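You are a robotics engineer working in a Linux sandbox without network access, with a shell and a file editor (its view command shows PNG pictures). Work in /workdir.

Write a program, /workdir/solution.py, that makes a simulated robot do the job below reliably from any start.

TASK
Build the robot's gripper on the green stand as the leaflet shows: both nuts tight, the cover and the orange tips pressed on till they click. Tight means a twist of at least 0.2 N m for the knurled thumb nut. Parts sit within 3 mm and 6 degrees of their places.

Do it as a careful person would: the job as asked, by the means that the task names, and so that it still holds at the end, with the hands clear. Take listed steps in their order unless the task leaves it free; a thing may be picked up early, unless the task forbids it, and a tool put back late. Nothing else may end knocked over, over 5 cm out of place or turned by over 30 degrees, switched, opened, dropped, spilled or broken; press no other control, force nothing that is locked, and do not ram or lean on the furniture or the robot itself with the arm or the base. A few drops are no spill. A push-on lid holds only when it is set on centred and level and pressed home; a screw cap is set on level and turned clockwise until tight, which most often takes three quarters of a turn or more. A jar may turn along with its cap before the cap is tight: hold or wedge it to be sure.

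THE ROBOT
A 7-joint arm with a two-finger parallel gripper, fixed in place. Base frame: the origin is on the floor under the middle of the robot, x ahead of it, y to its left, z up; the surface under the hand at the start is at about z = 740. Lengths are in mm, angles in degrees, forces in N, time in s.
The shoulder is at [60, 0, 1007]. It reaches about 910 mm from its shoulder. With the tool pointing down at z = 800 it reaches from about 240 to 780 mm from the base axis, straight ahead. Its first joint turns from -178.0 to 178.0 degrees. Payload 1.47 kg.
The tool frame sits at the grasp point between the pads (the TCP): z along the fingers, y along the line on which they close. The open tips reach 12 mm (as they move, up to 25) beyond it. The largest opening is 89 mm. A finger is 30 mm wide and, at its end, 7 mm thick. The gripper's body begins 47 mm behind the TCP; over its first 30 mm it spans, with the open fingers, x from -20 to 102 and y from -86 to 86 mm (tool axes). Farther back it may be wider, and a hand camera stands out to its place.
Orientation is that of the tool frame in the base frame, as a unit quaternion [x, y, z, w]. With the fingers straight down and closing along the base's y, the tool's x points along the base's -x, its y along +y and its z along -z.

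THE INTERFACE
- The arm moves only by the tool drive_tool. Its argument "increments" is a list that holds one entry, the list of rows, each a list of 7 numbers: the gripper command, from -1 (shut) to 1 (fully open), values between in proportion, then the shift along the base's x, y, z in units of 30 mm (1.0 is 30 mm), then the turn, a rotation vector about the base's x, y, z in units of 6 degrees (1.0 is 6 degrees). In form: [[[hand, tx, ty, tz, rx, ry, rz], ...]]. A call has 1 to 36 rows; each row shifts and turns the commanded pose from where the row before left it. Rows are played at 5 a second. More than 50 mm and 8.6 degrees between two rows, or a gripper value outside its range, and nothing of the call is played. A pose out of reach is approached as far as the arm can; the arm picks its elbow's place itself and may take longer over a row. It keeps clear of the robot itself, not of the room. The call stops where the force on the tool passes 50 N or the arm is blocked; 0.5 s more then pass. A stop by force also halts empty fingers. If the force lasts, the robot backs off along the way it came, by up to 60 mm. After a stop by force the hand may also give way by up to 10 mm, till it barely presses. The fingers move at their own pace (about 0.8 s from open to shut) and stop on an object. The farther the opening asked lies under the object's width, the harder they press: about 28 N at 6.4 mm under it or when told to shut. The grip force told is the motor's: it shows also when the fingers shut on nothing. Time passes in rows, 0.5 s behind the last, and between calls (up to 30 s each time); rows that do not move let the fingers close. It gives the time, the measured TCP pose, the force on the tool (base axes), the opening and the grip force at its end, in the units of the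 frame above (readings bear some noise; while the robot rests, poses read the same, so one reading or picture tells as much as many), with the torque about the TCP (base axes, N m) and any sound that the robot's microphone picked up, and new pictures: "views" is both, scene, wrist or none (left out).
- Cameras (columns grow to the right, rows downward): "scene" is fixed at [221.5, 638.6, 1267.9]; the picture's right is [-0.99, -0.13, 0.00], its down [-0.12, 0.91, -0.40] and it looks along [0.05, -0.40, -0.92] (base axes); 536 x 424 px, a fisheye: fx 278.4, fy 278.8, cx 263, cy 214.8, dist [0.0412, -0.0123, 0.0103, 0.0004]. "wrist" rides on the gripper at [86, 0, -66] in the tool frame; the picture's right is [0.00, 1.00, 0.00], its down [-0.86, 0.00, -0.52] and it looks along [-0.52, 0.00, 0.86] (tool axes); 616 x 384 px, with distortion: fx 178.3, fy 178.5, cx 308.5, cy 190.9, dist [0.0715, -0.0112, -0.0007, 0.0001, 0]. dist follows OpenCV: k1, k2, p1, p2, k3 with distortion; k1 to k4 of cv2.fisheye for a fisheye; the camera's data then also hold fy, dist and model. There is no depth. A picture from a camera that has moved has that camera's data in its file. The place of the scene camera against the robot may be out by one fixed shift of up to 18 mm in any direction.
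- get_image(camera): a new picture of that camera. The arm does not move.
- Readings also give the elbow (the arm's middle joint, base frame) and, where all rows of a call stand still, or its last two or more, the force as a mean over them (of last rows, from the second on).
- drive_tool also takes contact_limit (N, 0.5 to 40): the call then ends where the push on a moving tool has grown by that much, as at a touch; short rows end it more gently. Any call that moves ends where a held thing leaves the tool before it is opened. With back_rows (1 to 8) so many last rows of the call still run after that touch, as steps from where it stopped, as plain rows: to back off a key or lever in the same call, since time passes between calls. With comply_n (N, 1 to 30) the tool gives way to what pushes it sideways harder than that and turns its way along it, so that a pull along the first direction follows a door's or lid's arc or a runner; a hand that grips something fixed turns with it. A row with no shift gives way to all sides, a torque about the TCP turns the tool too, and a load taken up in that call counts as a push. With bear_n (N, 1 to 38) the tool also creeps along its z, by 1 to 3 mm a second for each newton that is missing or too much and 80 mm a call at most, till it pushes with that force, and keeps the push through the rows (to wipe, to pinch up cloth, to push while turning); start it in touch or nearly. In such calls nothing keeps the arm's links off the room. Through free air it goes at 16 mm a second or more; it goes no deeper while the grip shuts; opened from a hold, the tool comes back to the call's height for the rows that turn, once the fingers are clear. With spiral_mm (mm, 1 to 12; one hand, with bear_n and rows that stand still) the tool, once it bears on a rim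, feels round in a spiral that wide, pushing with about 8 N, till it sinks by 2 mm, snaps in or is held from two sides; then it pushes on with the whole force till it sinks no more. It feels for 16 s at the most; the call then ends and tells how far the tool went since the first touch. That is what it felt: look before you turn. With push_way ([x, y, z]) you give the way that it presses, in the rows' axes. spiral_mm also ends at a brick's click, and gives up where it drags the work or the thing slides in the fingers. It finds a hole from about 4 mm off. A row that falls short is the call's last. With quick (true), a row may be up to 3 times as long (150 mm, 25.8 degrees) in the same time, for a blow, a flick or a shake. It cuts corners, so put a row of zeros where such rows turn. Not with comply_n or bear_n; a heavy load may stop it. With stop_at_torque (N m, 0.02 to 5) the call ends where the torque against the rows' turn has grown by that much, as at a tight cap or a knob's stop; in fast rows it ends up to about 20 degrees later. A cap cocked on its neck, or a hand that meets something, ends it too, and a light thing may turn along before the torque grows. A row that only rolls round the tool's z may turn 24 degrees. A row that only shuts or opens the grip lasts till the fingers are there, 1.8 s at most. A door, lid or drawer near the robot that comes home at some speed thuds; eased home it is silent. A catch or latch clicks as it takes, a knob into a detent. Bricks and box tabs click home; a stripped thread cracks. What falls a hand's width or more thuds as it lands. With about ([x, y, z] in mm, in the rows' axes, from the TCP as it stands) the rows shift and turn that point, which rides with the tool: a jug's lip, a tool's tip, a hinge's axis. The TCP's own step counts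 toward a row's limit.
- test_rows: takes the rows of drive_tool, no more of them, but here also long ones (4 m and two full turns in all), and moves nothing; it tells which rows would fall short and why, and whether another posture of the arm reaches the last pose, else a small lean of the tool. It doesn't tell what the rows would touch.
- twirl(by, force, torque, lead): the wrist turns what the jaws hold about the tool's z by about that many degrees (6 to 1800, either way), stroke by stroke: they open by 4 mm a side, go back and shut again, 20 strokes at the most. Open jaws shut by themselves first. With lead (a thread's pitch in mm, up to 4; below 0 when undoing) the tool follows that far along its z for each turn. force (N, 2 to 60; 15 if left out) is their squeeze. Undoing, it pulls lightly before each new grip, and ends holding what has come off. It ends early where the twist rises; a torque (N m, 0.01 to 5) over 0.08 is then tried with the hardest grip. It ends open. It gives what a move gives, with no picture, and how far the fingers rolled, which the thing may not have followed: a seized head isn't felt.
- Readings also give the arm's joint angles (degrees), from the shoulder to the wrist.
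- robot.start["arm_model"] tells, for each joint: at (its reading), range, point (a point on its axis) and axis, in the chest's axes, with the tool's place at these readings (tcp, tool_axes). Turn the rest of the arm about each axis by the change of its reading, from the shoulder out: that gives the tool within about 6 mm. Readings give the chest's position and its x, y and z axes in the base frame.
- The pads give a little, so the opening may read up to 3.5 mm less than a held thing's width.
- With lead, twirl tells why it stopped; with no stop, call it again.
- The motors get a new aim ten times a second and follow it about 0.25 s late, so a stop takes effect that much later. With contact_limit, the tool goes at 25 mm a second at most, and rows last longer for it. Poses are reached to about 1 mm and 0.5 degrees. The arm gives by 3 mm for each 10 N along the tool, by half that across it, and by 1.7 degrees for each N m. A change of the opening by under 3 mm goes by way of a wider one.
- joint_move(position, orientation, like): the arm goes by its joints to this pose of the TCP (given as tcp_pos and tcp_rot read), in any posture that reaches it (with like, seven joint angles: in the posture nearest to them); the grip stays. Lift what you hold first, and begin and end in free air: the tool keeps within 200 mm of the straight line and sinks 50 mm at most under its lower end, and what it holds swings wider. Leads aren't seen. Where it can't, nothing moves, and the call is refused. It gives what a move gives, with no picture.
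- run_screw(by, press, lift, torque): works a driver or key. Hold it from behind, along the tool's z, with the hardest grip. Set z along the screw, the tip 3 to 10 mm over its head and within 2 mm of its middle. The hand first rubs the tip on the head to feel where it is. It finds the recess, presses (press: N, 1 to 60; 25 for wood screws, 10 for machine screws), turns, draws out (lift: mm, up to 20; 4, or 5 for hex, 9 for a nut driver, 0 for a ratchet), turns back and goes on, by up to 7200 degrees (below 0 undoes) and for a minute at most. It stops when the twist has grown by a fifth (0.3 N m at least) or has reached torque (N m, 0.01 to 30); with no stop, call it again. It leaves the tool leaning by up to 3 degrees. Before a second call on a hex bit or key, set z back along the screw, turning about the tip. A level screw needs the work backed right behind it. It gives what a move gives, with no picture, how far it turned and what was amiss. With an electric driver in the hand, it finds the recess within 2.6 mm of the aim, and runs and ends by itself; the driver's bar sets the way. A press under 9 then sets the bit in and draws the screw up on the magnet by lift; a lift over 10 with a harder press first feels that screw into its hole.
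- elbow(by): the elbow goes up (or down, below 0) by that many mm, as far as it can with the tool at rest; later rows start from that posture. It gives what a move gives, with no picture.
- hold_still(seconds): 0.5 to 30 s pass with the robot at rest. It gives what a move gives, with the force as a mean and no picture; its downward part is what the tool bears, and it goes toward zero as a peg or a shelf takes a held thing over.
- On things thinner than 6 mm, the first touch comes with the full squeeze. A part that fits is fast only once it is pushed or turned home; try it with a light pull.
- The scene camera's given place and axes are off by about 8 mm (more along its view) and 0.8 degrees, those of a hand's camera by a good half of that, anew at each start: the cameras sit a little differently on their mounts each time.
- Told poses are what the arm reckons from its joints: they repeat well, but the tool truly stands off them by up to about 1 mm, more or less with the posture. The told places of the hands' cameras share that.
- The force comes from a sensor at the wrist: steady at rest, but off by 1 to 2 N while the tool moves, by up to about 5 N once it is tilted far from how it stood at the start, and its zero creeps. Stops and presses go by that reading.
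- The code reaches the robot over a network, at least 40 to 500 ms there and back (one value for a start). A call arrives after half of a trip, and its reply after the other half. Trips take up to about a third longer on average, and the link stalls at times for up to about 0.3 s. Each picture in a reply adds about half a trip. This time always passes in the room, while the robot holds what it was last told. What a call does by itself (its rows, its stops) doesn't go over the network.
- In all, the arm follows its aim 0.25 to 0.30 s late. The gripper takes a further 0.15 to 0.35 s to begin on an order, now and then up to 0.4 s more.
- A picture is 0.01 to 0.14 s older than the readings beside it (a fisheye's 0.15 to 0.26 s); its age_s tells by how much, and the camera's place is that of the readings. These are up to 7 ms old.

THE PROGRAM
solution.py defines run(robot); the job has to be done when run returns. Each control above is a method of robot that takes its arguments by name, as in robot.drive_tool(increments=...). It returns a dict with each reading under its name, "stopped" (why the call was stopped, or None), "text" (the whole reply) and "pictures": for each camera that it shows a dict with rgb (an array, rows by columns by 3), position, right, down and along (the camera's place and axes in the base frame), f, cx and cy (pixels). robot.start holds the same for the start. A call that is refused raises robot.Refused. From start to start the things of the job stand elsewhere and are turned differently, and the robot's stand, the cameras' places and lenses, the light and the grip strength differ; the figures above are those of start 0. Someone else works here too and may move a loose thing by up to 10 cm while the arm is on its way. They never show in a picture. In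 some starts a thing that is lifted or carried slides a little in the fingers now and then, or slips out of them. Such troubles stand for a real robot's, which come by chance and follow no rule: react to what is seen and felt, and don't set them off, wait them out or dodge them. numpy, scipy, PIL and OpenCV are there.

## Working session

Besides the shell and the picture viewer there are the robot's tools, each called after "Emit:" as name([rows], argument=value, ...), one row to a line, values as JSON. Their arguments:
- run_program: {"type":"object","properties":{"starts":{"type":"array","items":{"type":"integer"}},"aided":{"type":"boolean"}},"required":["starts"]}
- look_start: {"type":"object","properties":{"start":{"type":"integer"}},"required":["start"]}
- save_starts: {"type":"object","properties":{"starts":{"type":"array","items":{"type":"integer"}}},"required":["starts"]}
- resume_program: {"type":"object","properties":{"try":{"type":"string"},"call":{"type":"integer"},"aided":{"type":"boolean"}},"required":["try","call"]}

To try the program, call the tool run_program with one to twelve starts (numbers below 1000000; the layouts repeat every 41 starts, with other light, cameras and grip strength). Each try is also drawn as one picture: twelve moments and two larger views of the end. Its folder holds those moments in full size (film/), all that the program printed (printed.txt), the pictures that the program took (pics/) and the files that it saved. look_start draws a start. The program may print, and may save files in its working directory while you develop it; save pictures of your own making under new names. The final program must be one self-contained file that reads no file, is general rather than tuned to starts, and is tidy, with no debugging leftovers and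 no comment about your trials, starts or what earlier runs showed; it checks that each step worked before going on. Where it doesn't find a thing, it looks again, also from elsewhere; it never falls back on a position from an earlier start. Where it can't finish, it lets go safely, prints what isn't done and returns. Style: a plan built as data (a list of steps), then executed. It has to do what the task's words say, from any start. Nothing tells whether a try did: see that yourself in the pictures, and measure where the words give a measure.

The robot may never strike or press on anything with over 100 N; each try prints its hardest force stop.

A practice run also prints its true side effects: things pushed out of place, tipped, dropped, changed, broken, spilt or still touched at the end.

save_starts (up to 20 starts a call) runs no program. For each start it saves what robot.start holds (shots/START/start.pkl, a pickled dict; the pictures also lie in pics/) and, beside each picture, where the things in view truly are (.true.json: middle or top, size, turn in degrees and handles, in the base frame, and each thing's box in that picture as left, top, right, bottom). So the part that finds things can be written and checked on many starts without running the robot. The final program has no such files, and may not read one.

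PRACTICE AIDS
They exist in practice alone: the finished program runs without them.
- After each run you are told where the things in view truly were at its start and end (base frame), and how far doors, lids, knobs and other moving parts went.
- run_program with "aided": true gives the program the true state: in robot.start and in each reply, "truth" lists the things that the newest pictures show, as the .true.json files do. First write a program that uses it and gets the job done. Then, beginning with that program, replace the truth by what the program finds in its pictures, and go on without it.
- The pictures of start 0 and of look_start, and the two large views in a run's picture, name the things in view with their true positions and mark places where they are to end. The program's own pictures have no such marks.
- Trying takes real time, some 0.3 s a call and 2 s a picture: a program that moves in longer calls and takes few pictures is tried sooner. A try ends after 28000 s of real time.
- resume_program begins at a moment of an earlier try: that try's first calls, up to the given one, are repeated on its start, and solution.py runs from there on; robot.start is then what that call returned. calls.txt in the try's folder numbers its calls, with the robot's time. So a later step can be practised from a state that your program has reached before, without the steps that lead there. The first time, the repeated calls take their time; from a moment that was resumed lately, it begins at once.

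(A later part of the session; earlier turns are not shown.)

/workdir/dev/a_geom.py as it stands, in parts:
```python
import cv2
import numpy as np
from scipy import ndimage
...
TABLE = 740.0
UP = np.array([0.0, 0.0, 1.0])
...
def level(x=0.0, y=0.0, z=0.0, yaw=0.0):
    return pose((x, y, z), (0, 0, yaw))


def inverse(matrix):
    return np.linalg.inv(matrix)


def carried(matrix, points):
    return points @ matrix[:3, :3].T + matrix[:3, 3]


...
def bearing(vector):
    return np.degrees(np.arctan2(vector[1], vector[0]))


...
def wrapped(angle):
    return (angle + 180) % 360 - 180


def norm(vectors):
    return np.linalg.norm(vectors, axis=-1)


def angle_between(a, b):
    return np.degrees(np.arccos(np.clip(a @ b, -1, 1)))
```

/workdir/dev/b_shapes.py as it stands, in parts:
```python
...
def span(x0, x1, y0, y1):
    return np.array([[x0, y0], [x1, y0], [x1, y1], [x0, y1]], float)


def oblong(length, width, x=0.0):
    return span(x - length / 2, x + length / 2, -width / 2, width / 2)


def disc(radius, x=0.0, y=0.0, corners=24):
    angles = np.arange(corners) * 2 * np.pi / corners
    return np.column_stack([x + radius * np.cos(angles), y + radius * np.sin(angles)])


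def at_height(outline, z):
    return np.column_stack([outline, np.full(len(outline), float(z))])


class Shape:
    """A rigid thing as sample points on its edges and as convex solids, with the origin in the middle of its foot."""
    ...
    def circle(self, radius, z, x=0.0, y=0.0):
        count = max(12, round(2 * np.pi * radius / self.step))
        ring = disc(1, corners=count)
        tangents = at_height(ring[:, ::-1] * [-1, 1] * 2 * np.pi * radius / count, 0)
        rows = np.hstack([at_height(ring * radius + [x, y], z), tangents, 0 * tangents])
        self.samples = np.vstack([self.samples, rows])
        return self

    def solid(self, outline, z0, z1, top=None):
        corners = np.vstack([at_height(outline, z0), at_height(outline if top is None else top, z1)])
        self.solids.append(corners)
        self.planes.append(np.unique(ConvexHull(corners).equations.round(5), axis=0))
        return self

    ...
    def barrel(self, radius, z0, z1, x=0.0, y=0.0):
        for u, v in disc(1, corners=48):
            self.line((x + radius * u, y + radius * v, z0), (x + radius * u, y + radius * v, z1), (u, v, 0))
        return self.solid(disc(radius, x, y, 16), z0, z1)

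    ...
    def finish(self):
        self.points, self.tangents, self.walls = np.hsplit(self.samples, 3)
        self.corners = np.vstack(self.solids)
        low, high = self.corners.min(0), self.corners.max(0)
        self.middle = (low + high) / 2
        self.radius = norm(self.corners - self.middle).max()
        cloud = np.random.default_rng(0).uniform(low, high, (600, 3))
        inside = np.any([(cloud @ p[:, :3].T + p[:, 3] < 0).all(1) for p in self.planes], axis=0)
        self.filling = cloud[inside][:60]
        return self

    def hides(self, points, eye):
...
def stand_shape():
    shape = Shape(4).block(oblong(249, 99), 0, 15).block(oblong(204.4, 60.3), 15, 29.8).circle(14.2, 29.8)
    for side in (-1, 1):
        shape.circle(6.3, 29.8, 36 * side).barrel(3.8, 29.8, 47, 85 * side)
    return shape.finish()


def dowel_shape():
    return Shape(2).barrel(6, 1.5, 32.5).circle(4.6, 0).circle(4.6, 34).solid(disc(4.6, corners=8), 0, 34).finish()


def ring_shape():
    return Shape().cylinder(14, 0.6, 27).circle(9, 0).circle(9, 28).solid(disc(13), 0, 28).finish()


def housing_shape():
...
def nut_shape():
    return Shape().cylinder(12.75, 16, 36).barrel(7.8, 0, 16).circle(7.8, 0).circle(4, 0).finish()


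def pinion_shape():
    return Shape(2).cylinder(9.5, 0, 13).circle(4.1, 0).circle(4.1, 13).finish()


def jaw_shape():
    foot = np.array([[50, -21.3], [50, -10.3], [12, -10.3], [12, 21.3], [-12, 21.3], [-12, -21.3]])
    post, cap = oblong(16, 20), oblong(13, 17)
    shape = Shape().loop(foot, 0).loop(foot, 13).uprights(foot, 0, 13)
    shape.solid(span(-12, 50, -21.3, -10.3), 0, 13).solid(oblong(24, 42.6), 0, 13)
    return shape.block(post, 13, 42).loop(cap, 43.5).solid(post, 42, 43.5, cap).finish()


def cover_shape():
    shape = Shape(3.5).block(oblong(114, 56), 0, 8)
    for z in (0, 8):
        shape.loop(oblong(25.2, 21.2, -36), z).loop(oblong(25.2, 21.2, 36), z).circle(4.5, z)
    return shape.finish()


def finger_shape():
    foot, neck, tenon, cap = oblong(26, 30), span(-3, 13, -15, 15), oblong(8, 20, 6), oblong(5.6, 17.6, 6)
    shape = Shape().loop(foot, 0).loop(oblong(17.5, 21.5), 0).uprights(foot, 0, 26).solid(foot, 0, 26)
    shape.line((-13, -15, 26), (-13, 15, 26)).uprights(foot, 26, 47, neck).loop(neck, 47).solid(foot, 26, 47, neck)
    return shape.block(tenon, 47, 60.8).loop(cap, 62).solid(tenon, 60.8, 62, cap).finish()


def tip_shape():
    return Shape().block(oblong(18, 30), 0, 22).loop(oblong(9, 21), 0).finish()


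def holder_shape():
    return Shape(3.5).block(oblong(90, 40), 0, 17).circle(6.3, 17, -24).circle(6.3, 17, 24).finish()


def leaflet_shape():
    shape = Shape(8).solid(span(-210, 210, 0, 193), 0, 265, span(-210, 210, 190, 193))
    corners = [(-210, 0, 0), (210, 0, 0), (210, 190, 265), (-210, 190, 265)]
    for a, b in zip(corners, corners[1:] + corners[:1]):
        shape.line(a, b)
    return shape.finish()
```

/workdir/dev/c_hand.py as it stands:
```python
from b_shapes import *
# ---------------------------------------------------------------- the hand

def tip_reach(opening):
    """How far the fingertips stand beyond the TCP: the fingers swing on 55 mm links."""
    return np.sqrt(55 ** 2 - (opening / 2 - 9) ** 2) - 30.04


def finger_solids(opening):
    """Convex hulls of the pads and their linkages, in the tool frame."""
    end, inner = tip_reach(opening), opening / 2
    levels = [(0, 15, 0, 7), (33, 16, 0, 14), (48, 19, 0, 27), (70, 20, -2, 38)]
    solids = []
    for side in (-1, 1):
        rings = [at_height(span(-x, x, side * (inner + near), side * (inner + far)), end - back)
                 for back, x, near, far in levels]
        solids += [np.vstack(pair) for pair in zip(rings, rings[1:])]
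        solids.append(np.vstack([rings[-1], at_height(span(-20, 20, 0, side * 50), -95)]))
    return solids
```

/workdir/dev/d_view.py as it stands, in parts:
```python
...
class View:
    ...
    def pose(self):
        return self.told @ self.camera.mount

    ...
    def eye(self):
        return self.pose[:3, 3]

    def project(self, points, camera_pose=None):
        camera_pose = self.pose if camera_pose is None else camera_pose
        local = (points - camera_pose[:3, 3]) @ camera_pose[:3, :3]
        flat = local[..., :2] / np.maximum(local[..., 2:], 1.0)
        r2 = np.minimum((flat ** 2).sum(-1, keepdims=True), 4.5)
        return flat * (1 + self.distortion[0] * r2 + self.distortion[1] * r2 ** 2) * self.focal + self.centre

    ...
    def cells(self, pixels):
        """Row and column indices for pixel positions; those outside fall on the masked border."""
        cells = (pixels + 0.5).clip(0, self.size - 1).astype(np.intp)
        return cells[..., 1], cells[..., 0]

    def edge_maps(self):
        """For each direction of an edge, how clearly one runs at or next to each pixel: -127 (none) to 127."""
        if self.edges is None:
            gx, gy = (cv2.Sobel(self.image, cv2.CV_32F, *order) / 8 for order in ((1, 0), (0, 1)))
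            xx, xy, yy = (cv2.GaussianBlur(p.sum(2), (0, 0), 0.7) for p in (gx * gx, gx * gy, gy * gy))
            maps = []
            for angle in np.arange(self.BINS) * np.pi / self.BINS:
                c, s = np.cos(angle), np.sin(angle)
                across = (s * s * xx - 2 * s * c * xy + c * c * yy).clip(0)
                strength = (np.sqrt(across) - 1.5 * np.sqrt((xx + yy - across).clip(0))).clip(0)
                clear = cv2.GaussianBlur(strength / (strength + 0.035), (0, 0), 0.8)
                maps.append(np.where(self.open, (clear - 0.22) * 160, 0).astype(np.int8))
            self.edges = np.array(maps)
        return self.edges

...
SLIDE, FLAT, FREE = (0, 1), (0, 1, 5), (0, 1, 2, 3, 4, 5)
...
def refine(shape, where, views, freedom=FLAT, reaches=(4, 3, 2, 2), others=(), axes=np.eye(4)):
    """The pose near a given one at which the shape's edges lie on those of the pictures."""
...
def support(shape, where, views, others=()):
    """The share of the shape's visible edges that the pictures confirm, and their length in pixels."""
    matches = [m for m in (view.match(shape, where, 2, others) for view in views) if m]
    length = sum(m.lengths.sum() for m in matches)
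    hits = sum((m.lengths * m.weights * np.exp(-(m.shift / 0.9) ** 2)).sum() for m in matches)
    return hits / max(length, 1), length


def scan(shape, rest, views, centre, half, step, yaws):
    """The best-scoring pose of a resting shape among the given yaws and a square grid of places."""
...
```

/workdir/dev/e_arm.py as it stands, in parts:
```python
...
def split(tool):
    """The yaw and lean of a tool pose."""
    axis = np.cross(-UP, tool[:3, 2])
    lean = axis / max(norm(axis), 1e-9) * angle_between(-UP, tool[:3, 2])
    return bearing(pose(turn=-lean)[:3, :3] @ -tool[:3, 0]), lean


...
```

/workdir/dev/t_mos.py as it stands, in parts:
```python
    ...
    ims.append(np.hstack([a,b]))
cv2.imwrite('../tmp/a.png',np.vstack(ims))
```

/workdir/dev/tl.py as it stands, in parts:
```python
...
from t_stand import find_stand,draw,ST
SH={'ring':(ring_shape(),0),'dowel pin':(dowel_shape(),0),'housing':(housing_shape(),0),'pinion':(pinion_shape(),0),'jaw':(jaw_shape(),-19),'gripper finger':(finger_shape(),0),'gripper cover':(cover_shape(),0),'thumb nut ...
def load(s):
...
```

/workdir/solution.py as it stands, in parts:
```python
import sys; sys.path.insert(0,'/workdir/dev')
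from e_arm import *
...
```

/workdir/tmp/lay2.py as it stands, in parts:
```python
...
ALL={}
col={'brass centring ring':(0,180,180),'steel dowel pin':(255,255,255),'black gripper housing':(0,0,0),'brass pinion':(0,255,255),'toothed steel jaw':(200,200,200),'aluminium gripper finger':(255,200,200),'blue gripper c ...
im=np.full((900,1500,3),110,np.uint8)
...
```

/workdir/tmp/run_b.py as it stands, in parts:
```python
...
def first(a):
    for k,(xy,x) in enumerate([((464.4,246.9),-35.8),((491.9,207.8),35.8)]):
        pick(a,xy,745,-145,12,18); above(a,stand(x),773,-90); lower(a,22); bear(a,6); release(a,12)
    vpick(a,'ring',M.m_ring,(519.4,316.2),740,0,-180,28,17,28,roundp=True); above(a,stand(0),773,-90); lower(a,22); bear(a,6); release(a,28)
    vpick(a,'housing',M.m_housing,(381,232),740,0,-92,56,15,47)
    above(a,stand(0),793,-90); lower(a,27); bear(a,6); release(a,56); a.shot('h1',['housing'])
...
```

View /workdir/tmp/a.png

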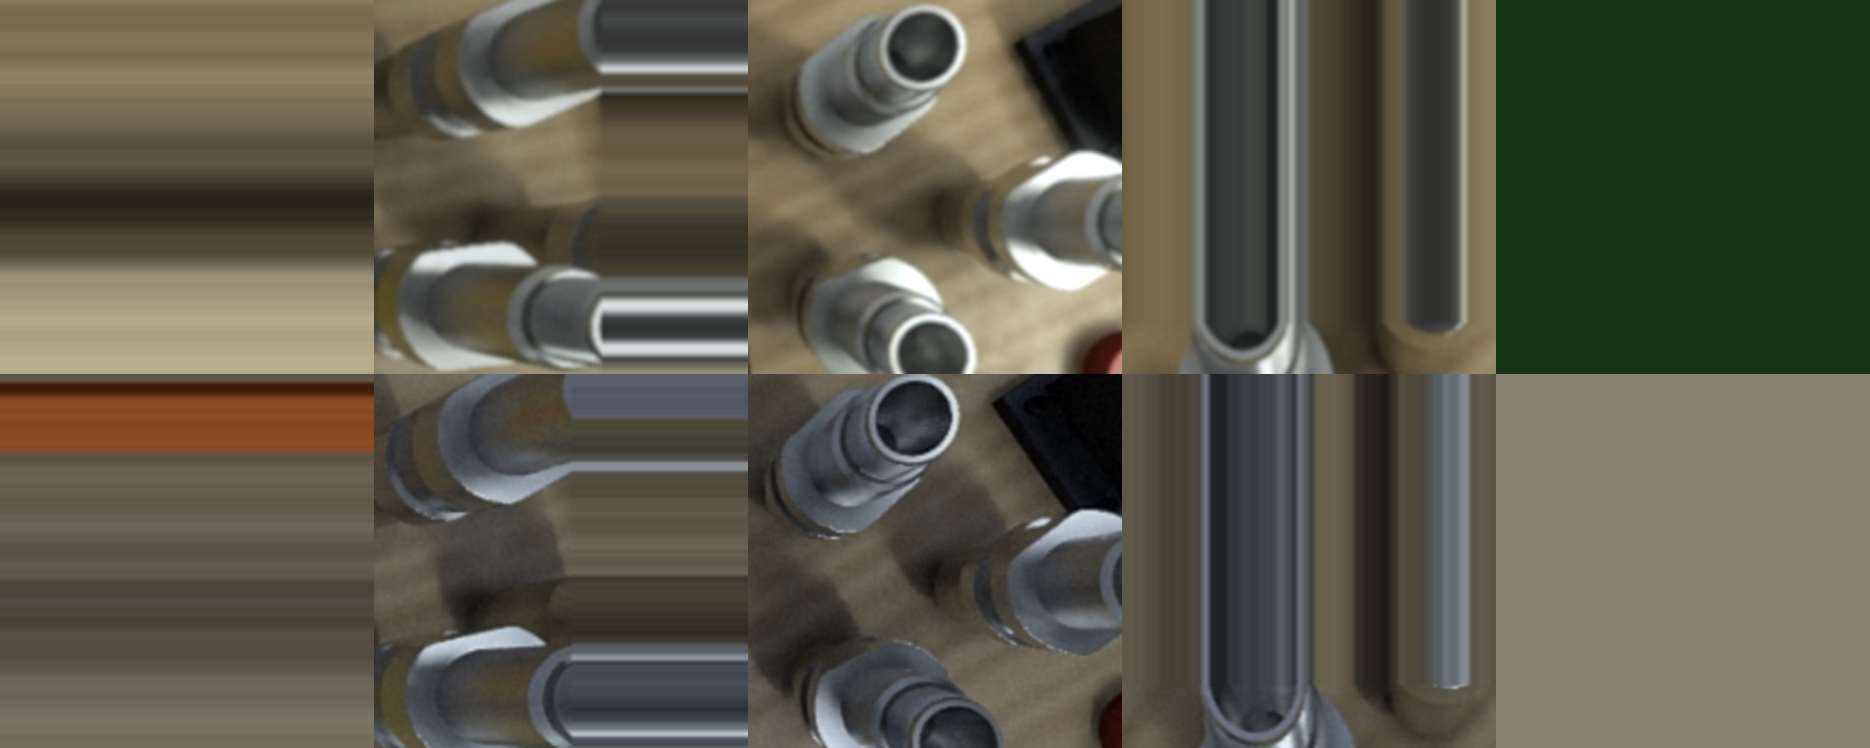

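```bash
cd /workdir/dev; cat > /tmp/x.py <<'E'
import sys; sys.path.insert(0,'/workdir/dev')
from tl import *
zs=np.arange(0,102,2); rs=np.arange(8,36,0.5); A=np.zeros((len(zs),len(rs)))
for s in (14,23,1,27):
    D,V,S,P,T=load(s)
    for t in T:
        if 'chuck' in t['name']:
            c=np.array([*t['centre'][:2],740.])
            for v in V[1:]:
                if norm(v.eye-c)>380: continue
                E=v.edge_maps()
                for i,z in enumerate(zs):
                    d=disc(1,corners=48); p=c+at_height(d,0)[None]*rs[:,None,None]+[0,0,z]; tg=at_height(d[:,::-1]*[-1,1],0)
                    u=v.project(p); w=v.project(p+tg)-u; b=np.round(np.arctan2(w[...,1],w[...,0])/np.pi*12).astype(int)%12; r,cc=v.cells(u)
                    A[i]+=E[b,r,cc].mean(1)
A=A[::-1]; im=cv2.resize(cv2.applyColorMap((255*(A-A.min())/np.ptp(A)).astype(np.uint8),cv2.COLORMAP_JET),None,fx=8,fy=10,interpolation=cv2.INTER_NEAREST); cv2.imwrite('../tmp/a.png',im)
A=A[::-1]
for i,j in np.argwhere((A==ndimage.maximum_filter(A,5))&(A>0.25*A.max())): print(zs[i],rs[j],round(A[i,j]/A.max(),2))
E
python /tmp/x.py
```

```text
48 29.0 0.28
58 20.0 0.29
58 31.0 0.45
88 19.5 0.49
98 13.0 1.0
```

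```bash
cd /workdir/dev; cat > tt.py <<'E'
from tl import *
import json
STANDS=pickle.load(open('/workdir/tmp/stands.pkl','rb'))
def layout(s):
    S=STANDS[s]
    if S[:2,1]@(S[:2,3]-[60,0])<0: S=S@level(yaw=180)
    T=[]
    for c in ('scene','wrist'):
        j=json.load(open(f'/workdir/shots/{s}/pics/000_{c}.true.json')); j=j if isinstance(j,list) else j.get('things',j)
        for t in j:
            if not any(t['name']==q['name'] and norm(np.array(t['centre'])-q['centre'])<3 for q in T): T.append(t)
    return S,T
if __name__=='__main__':
    for s in range(40):
        S,T=layout(s); d=pickle.load(open(f'../shots/{s}/start.pkl','rb')); o=[]
        for t in T:
            if any(k in t['name'] for k in SH) and 'marker' not in t['name']:
                p=carried(inverse(S),np.array(t['centre'])); r=norm(np.array(t['centre'][:2])-[60,0])
                if p[0]>385 or p[0]<-345 or p[1]>125 or r>700 or r<260: o.append('%s(%d,%d r%d)'%(t['name'].split()[-1],p[0],p[1],r))
        print(s,len([t for t in T if any(k in t['name'] for k in SH) and 'marker' not in t['name']]),carried(inverse(S),np.array(d['tcp_pos']))[:2].round().astype(int),*o)
E
python tt.py
```

```text
0 14 [ 329 -171]
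1 15 [-47 -59] nut(-291,165 r768)
2 15 [-242 -252] ring(-338,70 r751) finger(385,57 r662)
3 14 [ 194 -268] finger(216,147 r734) finger(407,-162 r578) nut(-400,160 r798)
4 14 [  88 -134] pin(-184,74 r749) pin(-141,95 r749) nut(-272,62 r784) nut(-31,83 r701) tip(355,104 r723)
5 14 [ 157 -212] nut(-341,103 r724)
6 14 [ 224 -196] pin(-345,29 r700) nut(-292,174 r799) nut(-268,231 r841)
7 12 [121 -50]
8 15 [-215 -396] nut(-327,66 r755)
9 13 [ 200 -186] ring(-343,114 r740) nut(-390,189 r828)
10 14 [  75 -186] finger(135,101 r706) tip(390,-51 r659) nut(-230,94 r733)
11 12 [ 195 -142] pinion(-193,106 r721)
12 12 [ 228 -202] nut(-267,146 r720)
13 14 [   3 -160] pin(-338,38 r729) pin(-295,57 r715)
14 12 [176 -79] nut(-253,138 r754) tip(372,100 r718)
15 14 [  -4 -273] pin(-313,45 r766) pin(-266,55 r749) finger(399,-125 r549) nut(-13,105 r709)
16 14 [ 336 -249]
17 13 [ 172 -203] nut(-413,-60 r610)
18 14 [-135 -397] pinion(-318,34 r744) finger(274,134 r665) finger(242,199 r727) nut(-249,84 r741)
19 15 [-296 -217] pinion(39,-228 r221)
20 15 [-153 -319] nut(-332,90 r753)
21 14 [ 211 -113] pin(-283,-16 r737) finger(337,103 r720) nut(-332,55 r825) tip(201,102 r700)
22 15 [-152 -157] nut(-349,131 r793) tip(420,-132 r549) nut(-388,-95 r637)
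23 15 [-240  -91] nut(-321,142 r718)
24 14 [  62 -108] finger(317,126 r637)
25 14 [ 324 -190]
26 13 [-271 -371] pinion(-334,37 r720) tip(380,70 r754) nut(-252,87 r731)
27 14 [-245 -402] pin(-279,-19 r739) pin(-233,-7 r725) finger(248,127 r778) finger(340,47 r721) nut(-329,-82 r717)
28 15 [-318 -131] ring(-354,-89 r543) nut(-380,63 r680)
29 14 [208 -21] housing(-336,164 r799) finger(415,-103 r493)
30 14 [136 -38]
31 13 [ 303 -309] jaw(-197,47 r702) finger(424,-185 r550) finger(239,104 r728) nut(-365,-115 r651) nut(-265,77 r757)
32 15 [-136 -109] ring(-257,229 r810) nut(-362,126 r780)
33 15 [-223 -387] ring(-252,27 r712) tip(385,-176 r554)
34 15 [-206 -243] ring(-374,145 r726) jaw(104,-183 r247)
35 15 [-304 -215] finger(291,172 r704)
36 15 [-100 -144] tip(397,66 r612) nut(-301,60 r728)
37 12 [ 354 -249] nut(-266,-45 r704) nut(-339,-30 r762)
38 14 [ 256 -302] pin(-283,61 r742) pin(-240,41 r704) nut(-356,106 r817) tip(210,153 r765)
39 15 [-235 -227] finger(433,-152 r407) tip(337,153 r608)
```

```bash
cd /workdir/dev; python - <<'E'
import re
s=open('a_geom.py').read()
s=s.replace("import cv2\n","from dataclasses import dataclass\nfrom functools import lru_cache\nfrom itertools import product\n\nimport cv2\n")
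s+='''

def raised(matrix, height):
    return level(z=height) @ matrix


def tilt_of(matrix):
    return angle_between(UP, matrix[:3, 2])
'''
open('a_geom.py','w').write(s)
s=open('b_shapes.py').read()
s=s.replace('''        self.radius = norm(self.corners - self.middle).max()
        cloud = np.random.default_rng(0).uniform(low, high, (600, 3))
        inside = np.any([(cloud @ p[:, :3].T + p[:, 3] < 0).all(1) for p in self.planes], axis=0)
        self.filling = cloud[inside][:60]
        return self
''','''        self.size = high - low
        self.radius = norm(self.corners - self.middle).max()
        cloud = np.random.default_rng(0).uniform(low, high, (3000, 3))
        self.filling = cloud[self.distance(cloud) < 0]
        return self

    def distance(self, points):
        """About how far points in the shape's frame are outside it."""
        return np.min([(points @ planes[:, :3].T + planes[:, 3]).max(-1) for planes in self.planes], axis=0)
''')
s=s[:s.index('def leaflet_shape')]+'''def chuck_shape():
    shape = Shape(4).circle(13, 98).circle(16, 98).circle(19.5, 88).barrel(20, 58, 88).circle(31, 58)
    return shape.solid(disc(32), 0, 58).solid(disc(17), 58, 98).finish()


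def plain_shape(outline, height, top=None):
    return Shape().solid(outline, 0, height, top).finish()


def skin(solids, step):
    """Points about a step apart on the faces of convex solids."""
    points = []
    for corners in solids:
        for a, b, c in corners[ConvexHull(corners).simplices]:
            count = int(max(norm(a - b), norm(b - c), norm(c - a)) / step) + 1
            u, v = np.tril_indices(count + 1)
            points.append(a + np.outer(u / count, b - a) + np.outer(v / count, c - b))
    points = np.vstack(points)
    thinned = points[np.unique(np.round(points / (0.7 * step)), axis=0, return_index=True)[1]]
    return np.vstack([thinned, *solids])
'''
open('b_shapes.py','w').write(s)
s=open('c_hand.py').read()
s+='''

@lru_cache(maxsize=None)
def hand_points(opening):
    """Points on the fingers, palm, camera and wrist, in the tool frame."""
    body = Shape().solid(span(-20, 38, -52, 52), -77, -47).solid(oblong(76, 104), -150, -77)
    body.solid(span(38, 102, -45, 45), -110, -47).solid(disc(46, corners=12), -300, -150)
    return np.vstack([skin(finger_solids(opening), 6), skin(body.solids, 13)])
'''
open('c_hand.py','w').write(s)
E
cat > f_parts.py <<'E'
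from e_arm import *
# ---------------------------------------------------------------- the parts and the plan

@dataclass(frozen=True)
class Grip:
    """Two faces of a part to pinch: turned by yaw from its y axis, with the heights of the pinch and the fingertips."""
    yaw: float
    width: float
    pinch: float
    tips: float


@dataclass(eq=False)
class Kind:
    name: str
    shape: Shape
    colour: str
    tops: tuple             # heights of the faces that show its colour from above
    symmetry: int           # it looks the same after this many degrees; 0 if it is round
    grips: tuple = ()
    reversible: bool = False
    lift: float = 0.0       # how high above the bench it is laid out


DOWEL = Kind("dowel pin", dowel_shape(), "grey", (34,), 0, (Grip(0, 12, 26, 18),), reversible=True)
RING = Kind("centring ring", ring_shape(), "brass", (14, 28), 0, (Grip(0, 28, 22, 17),), reversible=True)
HOUSING = Kind("housing", housing_shape(), "black", (10, 26), 180, (Grip(0, 56, 28, 15),))
NUT = Kind("thumb nut", nut_shape(), "grey", (36,), 0, (Grip(0, 25.5, 31, 27.5),))
PINION = Kind("pinion", pinion_shape(), "brass", (13,), 0, (Grip(0, 20, 8, 2.5),), reversible=True)
JAW = Kind("jaw", jaw_shape(), "grey", (13, 43), 360, (Grip(0, 20, 32, 22), Grip(90, 16, 32, 22)))
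COVER = Kind("cover", cover_shape(), "blue", (8,), 180, (Grip(0, 56, 5, 1.5),), lift=12)
FINGER = Kind("finger", finger_shape(), "grey", (40, 62), 360, (Grip(0, 30, 30, 20), Grip(90, 26, 18, 10)))
TIP = Kind("orange tip", tip_shape(), "orange", (22,), 180, (Grip(0, 30, 14, 6), Grip(90, 18, 14, 6)))
HOLDER = Kind("dowel block", holder_shape(), "blue", (17,), 180)
CHUCK = Kind("collet chuck", chuck_shape(), "grey", (58, 98), 0)

STAND = stand_shape()
COVER_REST = plain_shape(oblong(42, 72), 11.5)
LEAFLET = plain_shape(span(-218, 218, -8, 200), 275, span(-218, 218, 185, 200))
WALL = plain_shape(span(-6, 400, -2000, 2000), 1000)
DOWEL_SEATS = (level(-24, 0, 5), level(24, 0, 5))


@dataclass(frozen=True)
class Step:
    """A part's place in the stand's frame, the height at which it first meets the assembly, and how it is fixed."""
    kind: Kind
    place: np.ndarray
    entry: float
    fixing: str = "seat"


PLAN = [
    Step(DOWEL, level(-35.8, 0, 16), 30),
    Step(DOWEL, level(35.8, 0, 16), 30),
    Step(RING, level(0, 0, 16), 30),
    Step(HOUSING, level(0, 0, 30), 50),
    Step(NUT, level(-85, 0, 40), 48, "screw"),
    Step(NUT, level(85, 0, 40), 48, "screw"),
    Step(PINION, level(0, 0, 56), 76.5),
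    Step(JAW, level(-36, 0, 56), 70),
    Step(JAW, level(36, 0, 56, 180), 70),
    Step(COVER, level(0, 0, 70), 99.5, "click"),
    Step(FINGER, level(-36, 0, 81.5), 99.5),
    Step(FINGER, level(36, 0, 81.5, 180), 99.5),
    Step(TIP, level(-30, 0, 129.4), 143.5, "click"),
    Step(TIP, level(30, 0, 129.4), 143.5, "click"),
]


def twins(kind, where):
    """The poses in which a part looks the same as in this one."""
    turns = [level(yaw=yaw) for yaw in range(0, 360, kind.symmetry or 15)]
    if kind.reversible:
        turns += [turn @ pose(2 * kind.shape.middle * UP, (0, 180, 0)) for turn in turns]
    return [where @ turn for turn in turns]


@lru_cache(maxsize=None)
def resting_poses(kind):
    """The ways in which a part can lie on a level face at height zero, upright first."""
    planes = ConvexHull(kind.shape.corners).equations
    centre = kind.shape.filling.mean(0)
    rests = [np.eye(4)]
    for *normal, offset in planes:
        normal = np.array(normal)
        foot = centre - (normal @ centre + offset) * normal
        if (planes[:, :3] @ foot + planes[:, 3]).max() > 0.01:
            continue
        if not kind.symmetry:
            normal = np.array([norm(normal[:2]), 0, normal[2]])
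        axis = np.cross(normal, -UP) + [0, 1e-9, 0]
        rest = pose(turn=axis / norm(axis) * angle_between(normal, -UP))
        rest[:3, 3] = -carried(rest, kind.shape.middle) * [1, 1, 0] - offset * UP
        if all(angle_between(twin[2, :3], rest[2, :3]) > 20 for other in rests for twin in twins(kind, other)):
            rests.append(rest)
    return rests
E
cat > g_bench.py <<'E'
from f_parts import *
# ---------------------------------------------------------------- the bench

@dataclass(eq=False)
class Thing:
    shape: Shape
    pose: np.ndarray
    kind: Kind = None
    loose: bool = False

    @property
    def middle(self):
        return carried(self.pose, self.shape.middle)

    def distance(self, points):
        return self.shape.distance(carried(inverse(self.pose), points))


def ground_grid(xs, ys):
    return np.stack(np.meshgrid(xs, ys, [0.0]), -1)[:, :, 0]


def best_patch(yaws, step, layers):
    """The cell and yaw at which rectangles collect most of their maps; layers are (map, half size, centre)."""
    reach = int(max(norm(np.add(half, np.abs(centre))) for _, half, centre in layers) / step) + 1
    offsets = ground_grid(*[np.arange(-reach, reach + 1) * step] * 2)
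    best = (-np.inf, None, None)
    for yaw in yaws:
        local = carried(level(yaw=-yaw), offsets)[..., :2]
        score = sum(cv2.filter2D(np.float32(values), -1, np.float32((np.abs(local - centre) < half).all(-1)),
                                 borderType=cv2.BORDER_CONSTANT) for values, half, centre in layers)
        if score.max() > best[0]:
            best = (score.max(), np.unravel_index(score.argmax(), score.shape), yaw)
    return best[1:]


def find_stand(view):
    """The stand's pose in one picture, or None."""
    grid = ground_grid(*[np.arange(-700, 701, 5.0)] * 2) + [*view.eye[:2], TABLE + 15]
    green, wood, grey = (view.shows(colour, grid) * 1.0 for colour in ("green", "wood", "grey"))
    near_green = cv2.boxFilter(green, -1, (41, 41), normalize=False) > 25
    layers = [(2 * green - 2.5 * wood - ~near_green, (125, 50), (0, 0)), (0.1 * grey - 2 * green, (100, 28), (0, 0)),
              (0.5 * wood, (145, 70), (0, 0))]
    cell, yaw = best_patch(range(0, 180, 4), 5, layers)
    where = scan(STAND, level(z=TABLE), [view], grid[cell], 24, 3, yaw + np.arange(-8, 9, 2))[1]
    where = refine(STAND, where, [view])
    return where if near_green[cell] and support(STAND, where, [view])[0] > 0.12 else None


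def nearest_views(views, point, count):
    """The pictures that show a point best."""
    around = point + 20 * np.array([[0, 0, 0], [1, 0, 0], [-1, 0, 0], [0, 1, 0], [0, -1, 0]])

    def merit(view):
        sight = view.eye - point
        return view.open[view.cells(view.project(around))].mean() ** 2 * sight[2] / norm(sight) ** 2

    return sorted(views, key=merit, reverse=True)[:count]


def colour_share(views, colour, points):
    """For each point, the share of the pictures that show a colour there; steep sights count most."""
    hits, total = 0, 0.05
    for view in views:
        sight = view.eye - points
        cells = view.cells(view.project(points))
        weight = view.open[cells] * (sight[..., 2] / norm(sight)) ** 3
        hits, total = hits + weight * view.colours[colour][cells], total + weight
    return hits / total


class Bench:
    """What stands where. Its frame is the stand's, with y pointing away from the robot."""
    CELL = 4.0

    def __init__(self, stand):
        self.frame = stand
        self.things = [Thing(STAND, stand)]
        self.room = []
        self.local = ground_grid(np.arange(-720, 721, self.CELL), np.arange(-400, 481, self.CELL))
        self.grid = carried(stand, self.local)
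        self.top = self.bare = np.ones(self.grid.shape[:2], bool)

    def map_room(self, views):
        """Finds the leaflet and the bench's edges; beyond its ends and its back, walls are assumed."""
        wood = np.any([view.shows("wood", self.grid) for view in views], axis=0)
        self.bare = ndimage.binary_opening(wood, iterations=2)
        x, y = self.local[..., 0], self.local[..., 1]
        left, right = x[0, self.bare.sum(0) > 30][[0, -1]]
        front, back = y[self.bare.sum(1) > 30, 0][[0, -1]]
        covered = np.where(self.bare, -1.0, 1.0) * (y > 60) * (np.abs(x) < 400)
        layers = [(2 * covered, (210, 16), (0, 16)), (-covered, (230, 26), (0, 6))]
        cell, yaw = best_patch(range(-20, 21), self.CELL, layers)
        places = [(LEAFLET, level(x[cell], y[cell], 0, yaw)), (WALL, level(left, 0, 0, 180)), (WALL, level(right)),
                  (WALL, level(0, back, 0, 90))]
        self.room = [Thing(shape, self.frame @ place) for shape, place in places]
        self.top = (y > front) & np.all([thing.distance(self.grid + UP) > -6 for thing in self.room], axis=0)

    def clearance(self, points, ignore=None):
        """How far points stay from everything above the bench top, up to 40 mm."""
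        least = 40.0
        for thing in self.things + self.room:
            if thing is not ignore:
                local = carried(inverse(thing.pose), points)
                near = local[(np.abs(local - thing.shape.middle) < thing.shape.size / 2 + least).all(1)]
                if len(near):
                    least = max(0.0, min(least, thing.shape.distance(near).min()))
        return least

    def parts(self, kind):
        return [thing for thing in self.things if thing.kind is kind]

    def neighbours(self, point, ignore=None):
        return [thing for thing in self.things
                if thing is not ignore and norm(thing.middle - point) < thing.shape.radius + 60]

    def seeds(self, kind, views, area, heights):
        """Places in an area, outside the known things, where the kind's colour gathers; the likeliest first."""
        points = self.grid[area]
        free = np.all([thing.distance(points + [0, 0, 8]) > 2 for thing in self.things], axis=0)
        blur = (4 if kind.colour == "grey" else kind.shape.size[:2].min() / 4) / self.CELL
        score = np.zeros(area.shape)
        for height in heights:
            layer = np.zeros(area.shape)
            layer[area] = free * colour_share(views, kind.colour, points + height * UP)
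            score = np.maximum(score, cv2.GaussianBlur(layer, (0, 0), blur))
        peaks = (score == ndimage.maximum_filter(score, 7)) & (score > 0.25)
        return self.grid[peaks][np.argsort(-score[peaks])]

    def rate(self, kind, where, views):
        """Fits a kind near a pose; gives the support that the pictures lend it, and the pose."""
        views = nearest_views(views, carried(where, kind.shape.middle), 5)
        others = self.neighbours(where[:3, 3])
        where = refine(kind.shape, where, views, FLAT if kind.symmetry or tilt_of(where) > 5 else SLIDE, others=others)
        inner = carried(where, kind.shape.filling[:100])
        clash = max([np.mean(thing.distance(inner) < -1) for thing in self.things + self.room])
        share, length = support(kind.shape, where, views, others)
        return share * length / (length + 30) * (clash < 0.04), where

    def search(self, kind, count, views, area, rests):
        """Adds up to so many things of a kind that the pictures show in an area, in one of the resting poses."""
        heights = {min(top + rest[2, 3] * (tilt_of(rest) < 5), carried(rest, kind.shape.corners)[:, 2].max())
                   for rest in rests for top in kind.tops}
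        found = []
        for seed in self.seeds(kind, views, area & self.top, heights)[:20 if kind.colour == "grey" else 5]:
            near = nearest_views(views, seed + 20 * UP, 4)
            for rest in rests:
                period = kind.symmetry if tilt_of(rest) < 5 else 360
                yaws = np.arange(0, period or 1, min(12, 220 / kind.shape.radius))
                half = np.clip(0.7 * kind.shape.radius, 15, 40)
                found.append(self.rate(kind, scan(kind.shape, raised(rest, TABLE), near, seed, half, 2.5, yaws)[1], views))
        self.adopt(kind, count, sorted(found, key=lambda rated: -rated[0]), views)

    def adopt(self, kind, count, rated, views):
        for score, where in rated:
            if count > 0 and score > SURE and self.rate(kind, where, views)[0] > SURE:
                self.things.append(Thing(kind.shape, where, kind, loose=True))
                count -= 1
SURE=0.3
E
python - <<'E'
s=open('/workdir/dev/d_view.py').read()
s=s.replace('''    def edge_maps(self):''','''    def shows(self, colour, points):
        cells = self.cells(self.project(points))
        return self.colours[colour][cells] & self.open[cells]

    def edge_maps(self):''')
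open('/workdir/dev/d_view.py','w').write(s)
E
cat > t_det.py <<'E'
from tl import *
from g_bench import *
NAMES={'ring':RING,'dowel pin':DOWEL,'housing':HOUSING,'pinion':PINION,'jaw':JAW,'gripper finger':FINGER,'gripper cover':COVER,'thumb nut':NUT,'grip tip':TIP,'dowel block':HOLDER}
if __name__=='__main__':
  for s in map(int,sys.argv[1:]):
    D,V,S,P,T=load(s); V=V[1:]; t0=time.time(); b=Bench(S)
    for vs in (V[:6],V):
        b.map_room(vs); print('start',s,[(carried(inverse(S),t.pose[:3,3])[:2].round().tolist(),round(bearing((inverse(S)@t.pose)[:,0]))) for t in b.room], b.local[b.top][:,1].min())
    P=[(NAMES[k],w) for k,_,w in P]+[(CHUCK,level(*t['centre'][:2],740)) for t in T if 'chuck' in t['name']]
    ad=b.adopt
    def spy(kind,count,rated,views):
        o=[]
        for sc,w in rated[:count+3]:
            e=min([(norm((w-q)[:2,3]),wrapped((bearing(w[:,0])-bearing(q[:,0]))*360/kind.symmetry)*kind.symmetry/360 if kind.symmetry else 0) for kk,q in P if kk is kind],default=(999,0))
            o.append('%s%.2f %s'%('*' if e[0]<3 and abs(e[1])<8 else ' ',sc,carried(inverse(S),w[:3,3])[:2].round().astype(int)))
        print('  %-14s'%kind.name,len(rated),' | '.join(o)); ad(kind,count,rated,views)
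    b.adopt=spy
    for kind,n in ((HOUSING,1),(COVER,1),(HOLDER,1),(RING,1),(PINION,1),(TIP,2),(CHUCK,3),(JAW,2),(FINGER,2),(NUT,2)):
        b.search(kind,n,V,b.top,[level(z=kind.lift)])
    print(time.time()-t0)
E
python -c "
from f_parts import *
for k in (DOWEL,RING,HOUSING,NUT,PINION,JAW,COVER,FINGER,TIP): print(k.name,[(r[2,:3].round(2).tolist(),round(r[2,3],1)) for r in resting_poses(k)])
print(len(hand_points(30)))
"
(python t_det.py 1 14 23 > /tmp/o1 2>&1 & python t_det.py 27 30 34 > /tmp/o2 2>&1; wait; cat /tmp/o1 /tmp/o2)
```

```text
dowel pin [([0.0, 0.0, 1.0], np.float64(0.0)), ([-1.0, 0.0, 0.0], np.float64(5.9))]
centring ring [([0.0, 0.0, 1.0], np.float64(0.0)), ([-0.67, 0.0, -0.74], np.float64(29.4)), ([-1.0, 0.0, 0.0], np.float64(13.7))]
housing [([0.0, 0.0, 1.0], np.float64(0.0)), ([-0.0, -0.24, -0.97], np.float64(45.6)), ([-0.0, -1.0, 0.0], np.float64(28.0))]
thumb nut [([0.0, 0.0, 1.0], np.float64(0.0)), ([-1.0, 0.0, 0.0], np.float64(12.5)), ([-0.0, 0.0, -1.0], np.float64(36.0))]
pinion [([0.0, 0.0, 1.0], np.float64(0.0)), ([-1.0, 0.0, 0.0], np.float64(9.3))]
jaw [([0.0, 0.0, 1.0], np.float64(0.0)), ([-0.6, -0.72, -0.36], np.float64(27.1)), ([0.99, 0.0, -0.14], np.float64(13.7)), ([-0.0, 0.93, -0.36], np.float64(24.6)), ([-0.57, 0.0, -0.82], np.float64(39.3)), ([-0.0, 0.0, -1.0], np.float64(43.5)), ([-0.0, -0.93, -0.36], np.float64(24.6))]
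cover [([0.0, 0.0, 1.0], np.float64(0.0)), ([-0.0, 1.0, 0.0], np.float64(28.0)), ([1.0, 0.0, 0.0], np.float64(57.0)), ([-0.0, 0.0, -1.0], np.float64(8.0))]
finger [([0.0, 0.0, 1.0], np.float64(0.0)), ([1.0, 0.0, 0.0], np.float64(13.0)), ([-0.0, 1.0, 0.0], np.float64(15.0)), ([0.92, 0.0, -0.4], np.float64(22.2)), ([-1.0, 0.0, 0.0], np.float64(13.0)), ([-0.0, -1.0, 0.0], np.float64(15.0))]
orange tip [([0.0, 0.0, 1.0], np.float64(0.0)), ([-0.0, 1.0, 0.0], np.float64(15.0)), ([1.0, 0.0, 0.0], np.float64(9.0)), ([-0.0, 0.0, -1.0], np.float64(22.0))]
3815
start 1 [([16.0, 148.0], -1), ([-420.0, 0.0], 180), ([568.0, 0.0], 0), ([0.0, 352.0], 90)] -236.0
start 1 [([0.0, 148.0], -1), ([-424.0, 0.0], 180), ([648.0, 0.0], 0), ([0.0, 356.0], 90)] -236.0
  housing        5 *0.41 [-153  -82] |  0.15 [596 199] |  0.00 [657  -5] |  0.00 [689  24]
  cover          3 *0.51 [282 -30] |  0.19 [-288   32] |  0.00 [127 189]
  dowel block    4 *0.55 [-298   25] | *0.55 [-298   25] |  0.00 [284 -26] |  0.00 [103 186]
  centring ring  5 *0.41 [-327 -141] |  0.11 [374 191] |  0.10 [395 250] |  0.10 [375 169]
  pinion         5 *0.41 [19 62] |  0.20 [371 269] |  0.13 [371 176] |  0.00 [ 658 -142]
  orange tip     5 *0.61 [-59  95] | *0.54 [81 70] |  0.00 [-133  239] |  0.00 [-171  170] |  0.00 [-41 299]
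  collet chuck   20  0.10 [ 191 -229] |  0.09 [ 193 -230] |  0.09 [ 189 -229] |  0.09 [  67 -243] |  0.09 [ 193 -230] |  0.09 [  57 -242]
  jaw            20 *0.48 [-206   74] | *0.48 [-206   74] | *0.47 [ 220 -108] |  0.16 [485 -35] |  0.16 [178  87]
  finger         20 *0.47 [173  91] |  0.19 [ 365 -215] |  0.14 [ 178 -216] |  0.14 [ 196 -216] |  0.13 [ -99 -215]
  thumb nut      20 *0.55 [-285  162] | *0.48 [-312  -39] |  0.23 [466 -41] |  0.21 [490  64] |  0.07 [-326 -233]
62.20750117301941
start 14 [([12.0, 148.0], 1), ([-420.0, 0.0], 180), ([568.0, -0.0], 0), ([0.0, 348.0], 90)] -236.0
start 14 [([0.0, 148.0], -1), ([-424.0, 0.0], 180), ([648.0, 0.0], 0), ([0.0, 352.0], 90)] -236.0
  housing        5 *0.48 [-180  -85] | *0.48 [-180  -85] |  0.00 [660  -5] |  0.00 [714  24]
  cover          3 *0.50 [246 -46] |  0.23 [-305 -145] |  0.00 [117 188]
  dowel block    3 *0.51 [-297 -139] |  0.00 [252 -42] |  0.00 [106 184]
  centring ring  5 *0.45 [ -29 -165] |  0.12 [367 295] |  0.12 [368  77] |  0.00 [ 652 -143]
  pinion         5 *0.41 [-23 -66] |  0.25 [371 298] |  0.15 [371  47] |  0.00 [ 656 -148]
  orange tip     5 *0.58 [376 100] | *0.54 [ 120 -150] |  0.00 [-184  196] |  0.00 [114 181] |  0.00 [-88 234]
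  collet chuck   20 *0.42 [451 -30] |  0.12 [  64 -272] |  0.12 [  70 -271] |  0.12 [ 194 -280] |  0.11 [ 203 -242] |  0.09 [  30 -270]
  jaw            20 *0.56 [-25  67] | *0.50 [-106 -143] |  0.22 [ 213 -173] |  0.08 [-276 -185] |  0.00 [-56 172]
  finger         20  0.19 [  79 -254] |  0.17 [ 332 -213] |  0.17 [ -36 -255] |  0.15 [-134  133] |  0.15 [  46 -215]
  thumb nut      20 *0.54 [84 58] | *0.43 [-249  140] |  0.20 [495  61] |  0.12 [-117 -245] |  0.09 [-328 -230]
66.04060363769531
start 23 [([4.0, 136.0], -2), ([-424.0, 0.0], 180), ([600.0, 0.0], 0), ([-0.0, 328.0], 90)] -236.0
start 23 [([-12.0, 136.0], -2), ([-424.0, 0.0], 180), ([716.0, 0.0], 0), ([0.0, 352.0], 90)] -236.0
  housing        5 *0.56 [-300 -160] |  0.00 [674  27] |  0.00 [717  26] |  0.00 [-12 163]
  cover          3 *0.75 [266 -27] |  0.24 [-257  -19] |  0.00 [102 170]
  dowel block    4 *0.59 [-265  -30] | *0.59 [-265  -30] |  0.00 [269 -22] |  0.00 [ 91 163]
  centring ring  5 *0.57 [-117  -86] |  0.29 [ 650 -127] |  0.19 [395 308] |  0.19 [367 311]
  pinion         5 *0.50 [ 170 -196] |  0.37 [371 331] |  0.31 [ 655 -156] |  0.22 [371 257]
  orange tip     5 *0.73 [168  51] | *0.68 [384  86] |  0.00 [-189  172] |  0.00 [-153  175] |  0.00 [-124  235]
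  collet chuck   20 *0.54 [450 -30] |  0.17 [  39 -242] |  0.17 [  34 -242] |  0.17 [  33 -240] |  0.14 [   3 -276] |  0.11 [ 197 -241]
  jaw            20  0.25 [  58 -211] |  0.22 [  64 -245] |  0.20 [ -63 -243] |  0.16 [  -4 -232] |  0.00 [ 53 157]
  finger         20 *0.65 [  62 -210] |  0.24 [ 172 -214] |  0.22 [ -76 -141] |  0.20 [ 315 -214] |  0.17 [  29 -214]
  thumb nut      20 *0.71 [-151   68] | *0.57 [-320  140] |  0.35 [ -75 -141] |  0.28 [524  51] |  0.19 [ 137 -234]
64.05420422554016
start 27 [([4.0, 76.0], 10), ([-420.0, 0.0], 180), ([576.0, 0.0], 0), ([0.0, 352.0], 90)] -236.0
start 27 [([-28.0, 76.0], 8), ([-424.0, 0.0], 180), ([720.0, 0.0], 0), ([-0.0, 356.0], 90)] -236.0
  housing        5 *0.67 [-300 -157] | *0.67 [-300 -157] |  0.30 [632  73] |  0.00 [695  24]
  cover          3 *0.60 [221 -39] |  0.25 [-266  -10] |  0.00 [ 82 114]
  dowel block    4 *0.62 [-261  -16] | *0.62 [-261  -16] |  0.00 [220 -46] |  0.00 [109 125]
  centring ring  5 *0.66 [  64 -210] |  0.33 [ 658 -148] |  0.32 [ 660 -156] |  0.22 [ 677 -162]
  pinion         5 *0.57 [ -90 -123] |  0.31 [ 671 -164] |  0.25 [ 657 -144] |  0.17 [370 182]
  orange tip     3 *0.74 [ 42 -98] | *0.69 [ 121 -133] |  0.33 [ 574 -157]
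  collet chuck   20 *0.53 [450 -30] | *0.53 [450 -30] |  0.10 [ -56 -206] |  0.09 [ -97 -229] |  0.00 [38 93] |  0.00 [-124   15]
  jaw            20  0.00 [ 36 103] |  0.00 [-74  83] |  0.00 [14 99] |  0.00 [-51 125] |  0.00 [-32  89]
  finger         20  0.18 [-221 -189] |  0.12 [ -47 -224] |  0.00 [38 94] |  0.00 [-55 123] |  0.00 [-77  63]
  thumb nut      20 *0.77 [ -8 -74] | *0.56 [-334  -84] |  0.00 [ 8 85] |  0.00 [-24 106] |  0.00 [-88  63]
63.282148122787476
start 30 [([-28.0, 140.0], 2), ([-424.0, -0.0], 180), ([580.0, 0.0], 0), ([0.0, 356.0], 90)] -232.0
start 30 [([-24.0, 140.0], 2), ([-424.0, -0.0], 180), ([720.0, 0.0], 0), ([0.0, 356.0], 90)] -240.0
  housing        5 *0.62 [-178 -121] | *0.62 [-178 -121] |  0.33 [661  -6] |  0.00 [692  23]
  cover          3 *0.59 [ 268 -105] |  0.26 [-308    8] |  0.00 [107 185]
  dowel block    4 *0.54 [-307   17] | *0.54 [-306   17] |  0.00 [269 -98] |  0.00 [ 89 180]
  centring ring  5 *0.63 [-214 -199] |  0.31 [ 652 -151] |  0.15 [373 233] |  0.12 [374 152]
  pinion         5 *0.53 [121  93] |  0.29 [ 656 -155] |  0.18 [371 157] |  0.15 [370 -31]
  orange tip     5 *0.71 [-69 100] | *0.64 [147 -63] |  0.00 [-167  157] |  0.00 [-191  171] |  0.00 [-70 255]
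  collet chuck   20 *0.52 [451 -31] |  0.13 [ 194 -231] |  0.13 [ 193 -236] |  0.12 [  72 -267] |  0.12 [ 111 -260] |  0.11 [  12 -207]
  jaw            20 *0.67 [ 157 -190] | *0.62 [  80 -120] |  0.18 [ 373 -208] |  0.18 [  60 -245] |  0.18 [  75 -246]
  finger         20  0.19 [  44 -252] |  0.18 [-102 -252] |  0.18 [-102 -253] |  0.17 [  -9 -252] |  0.17 [  24 -252]
  thumb nut      20 *0.77 [11 66] | *0.47 [-180   62] |  0.16 [  91 -244] |  0.15 [ 242 -245] |  0.15 [ 219 -241]
66.25892305374146
start 34 [([16.0, 148.0], 1), ([-424.0, -0.0], 180), ([580.0, 0.0], 0), ([0.0, 352.0], 90)] -236.0
start 34 [([0.0, 148.0], -1), ([-424.0, -0.0], 180), ([716.0, 0.0], 0), ([0.0, 352.0], 90)] -240.0
  housing        5 *0.58 [-246 -143] |  0.00 [690  24] |  0.00 [690  24] |  0.00 [674  24]
  cover          3 *0.54 [245 -48] |  0.24 [-267  -64] |  0.00 [135 190]
  dowel block    4 *0.63 [-268  -56] | *0.63 [-268  -56] |  0.00 [254 -43] |  0.00 [144 186]
  centring ring  5 *0.58 [-371  149] |  0.23 [ 659 -152] |  0.13 [373 228] |  0.12 [373 119]
  pinion         5 *0.49 [205  49] |  0.25 [ 662 -125] |  0.23 [371 246] |  0.13 [370   7]
  orange tip     5 *0.67 [141  28] | *0.59 [ 129 -113] |  0.00 [-38 273] |  0.00 [-183  207] |  0.00 [-133  182]
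  collet chuck   20 *0.44 [450 -31] |  0.16 [ 104 -262] |  0.13 [ 202 -260] |  0.12 [  60 -204] |  0.11 [  11 -260] |  0.11 [ -81 -208]
  jaw            20 *0.62 [ 114 -201] | *0.62 [ 114 -201] |  0.20 [ 361 -206] |  0.18 [ -77 -244] |  0.17 [  56 -246]
  finger         20 *0.65 [ 53 -77] |  0.19 [  76 -252] |  0.18 [   9 -252] |  0.16 [ 222 -252] |  0.15 [  44 -252]
  thumb nut      20 *0.52 [-273  103] |  0.19 [ 123 -226] |  0.17 [ 219 -243] |  0.16 [ 192 -246] |  0.14 [ 368 -243]
63.468331813812256
```

```bash
cd /workdir/dev; cat > /tmp/x.py <<'E'
import sys; sys.path.insert(0,'/workdir/dev')
from t_det import *
ims=[]
for s in (14,27,30,34):
    D,V,S,P,T=load(s); V=V[1:]; b=Bench(S); b.map_room(V)
    print([(carried(inverse(S),np.array(t['centre'])).round(),t['yaw']-bearing(S[:,0])) for t in T if 'leaflet' in t['name']])
    for k,sh,w in P:
        if NAMES[k].colour!='grey': b.things.append(Thing(sh,w))
    free=b.top&np.all([t.distance(b.grid+[0,0,4])>6 for t in b.things],0)
    def share(f,h):
        pts=b.grid+h*UP; a=0;n=0.1
        for v in V:
            si=v.eye-pts; g=carried(inverse(S),pts-si*(h/si[...,2:])); i=np.round((g[...,:2]-b.local[0,0,:2])/4).astype(int).clip(0,np.array(free.shape[::-1])-1)
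            c=v.cells(v.project(pts)); w=v.open[c]*free[i[...,1],i[...,0]]*(si[...,2]/norm(si))**3; a=a+w*f(v)[c]; n=n+w
        return a/n*free
    for v in V:
        e=v.edge_maps().max(0)>25; v.busy=cv2.dilate(e.astype(np.uint8),np.ones((3,3)))>0
    row=[b.bare*1.]
    for f in (lambda v:v.colours['grey'],lambda v:v.colours['grey']|v.busy):
        row.append(np.max([cv2.GaussianBlur(share(f,h),(0,0),1) for h in (13,36,46,60)],0))
    row=[cv2.cvtColor(cv2.resize((255*r[::-1]).astype(np.uint8),None,fx=2,fy=2),cv2.COLOR_GRAY2BGR) for r in row]
    for k,sh,w in P:
        if NAMES[k].colour=='grey':
            q=carried(inverse(S),w[:3,3])
            for r in row: cv2.circle(r,(int((q[0]+720)/2),int((480-q[1])/2)),14,(0,0,255))
    ims.append(np.hstack([r[50:380,130:] for r in row]))
cv2.imwrite('../tmp/a.png',np.vstack(ims))
E
python /tmp/x.py
```

```text
[(array([  1., 242., 133.]), np.float64(-0.2655599132256441))]
[(array([-43., 164., 133.]), np.float64(9.858485344834676))]
[(array([-24., 235., 133.]), np.float64(1.7531221356893667))]
[(array([  0., 243., 133.]), np.float64(-0.1831003278634853))]
```

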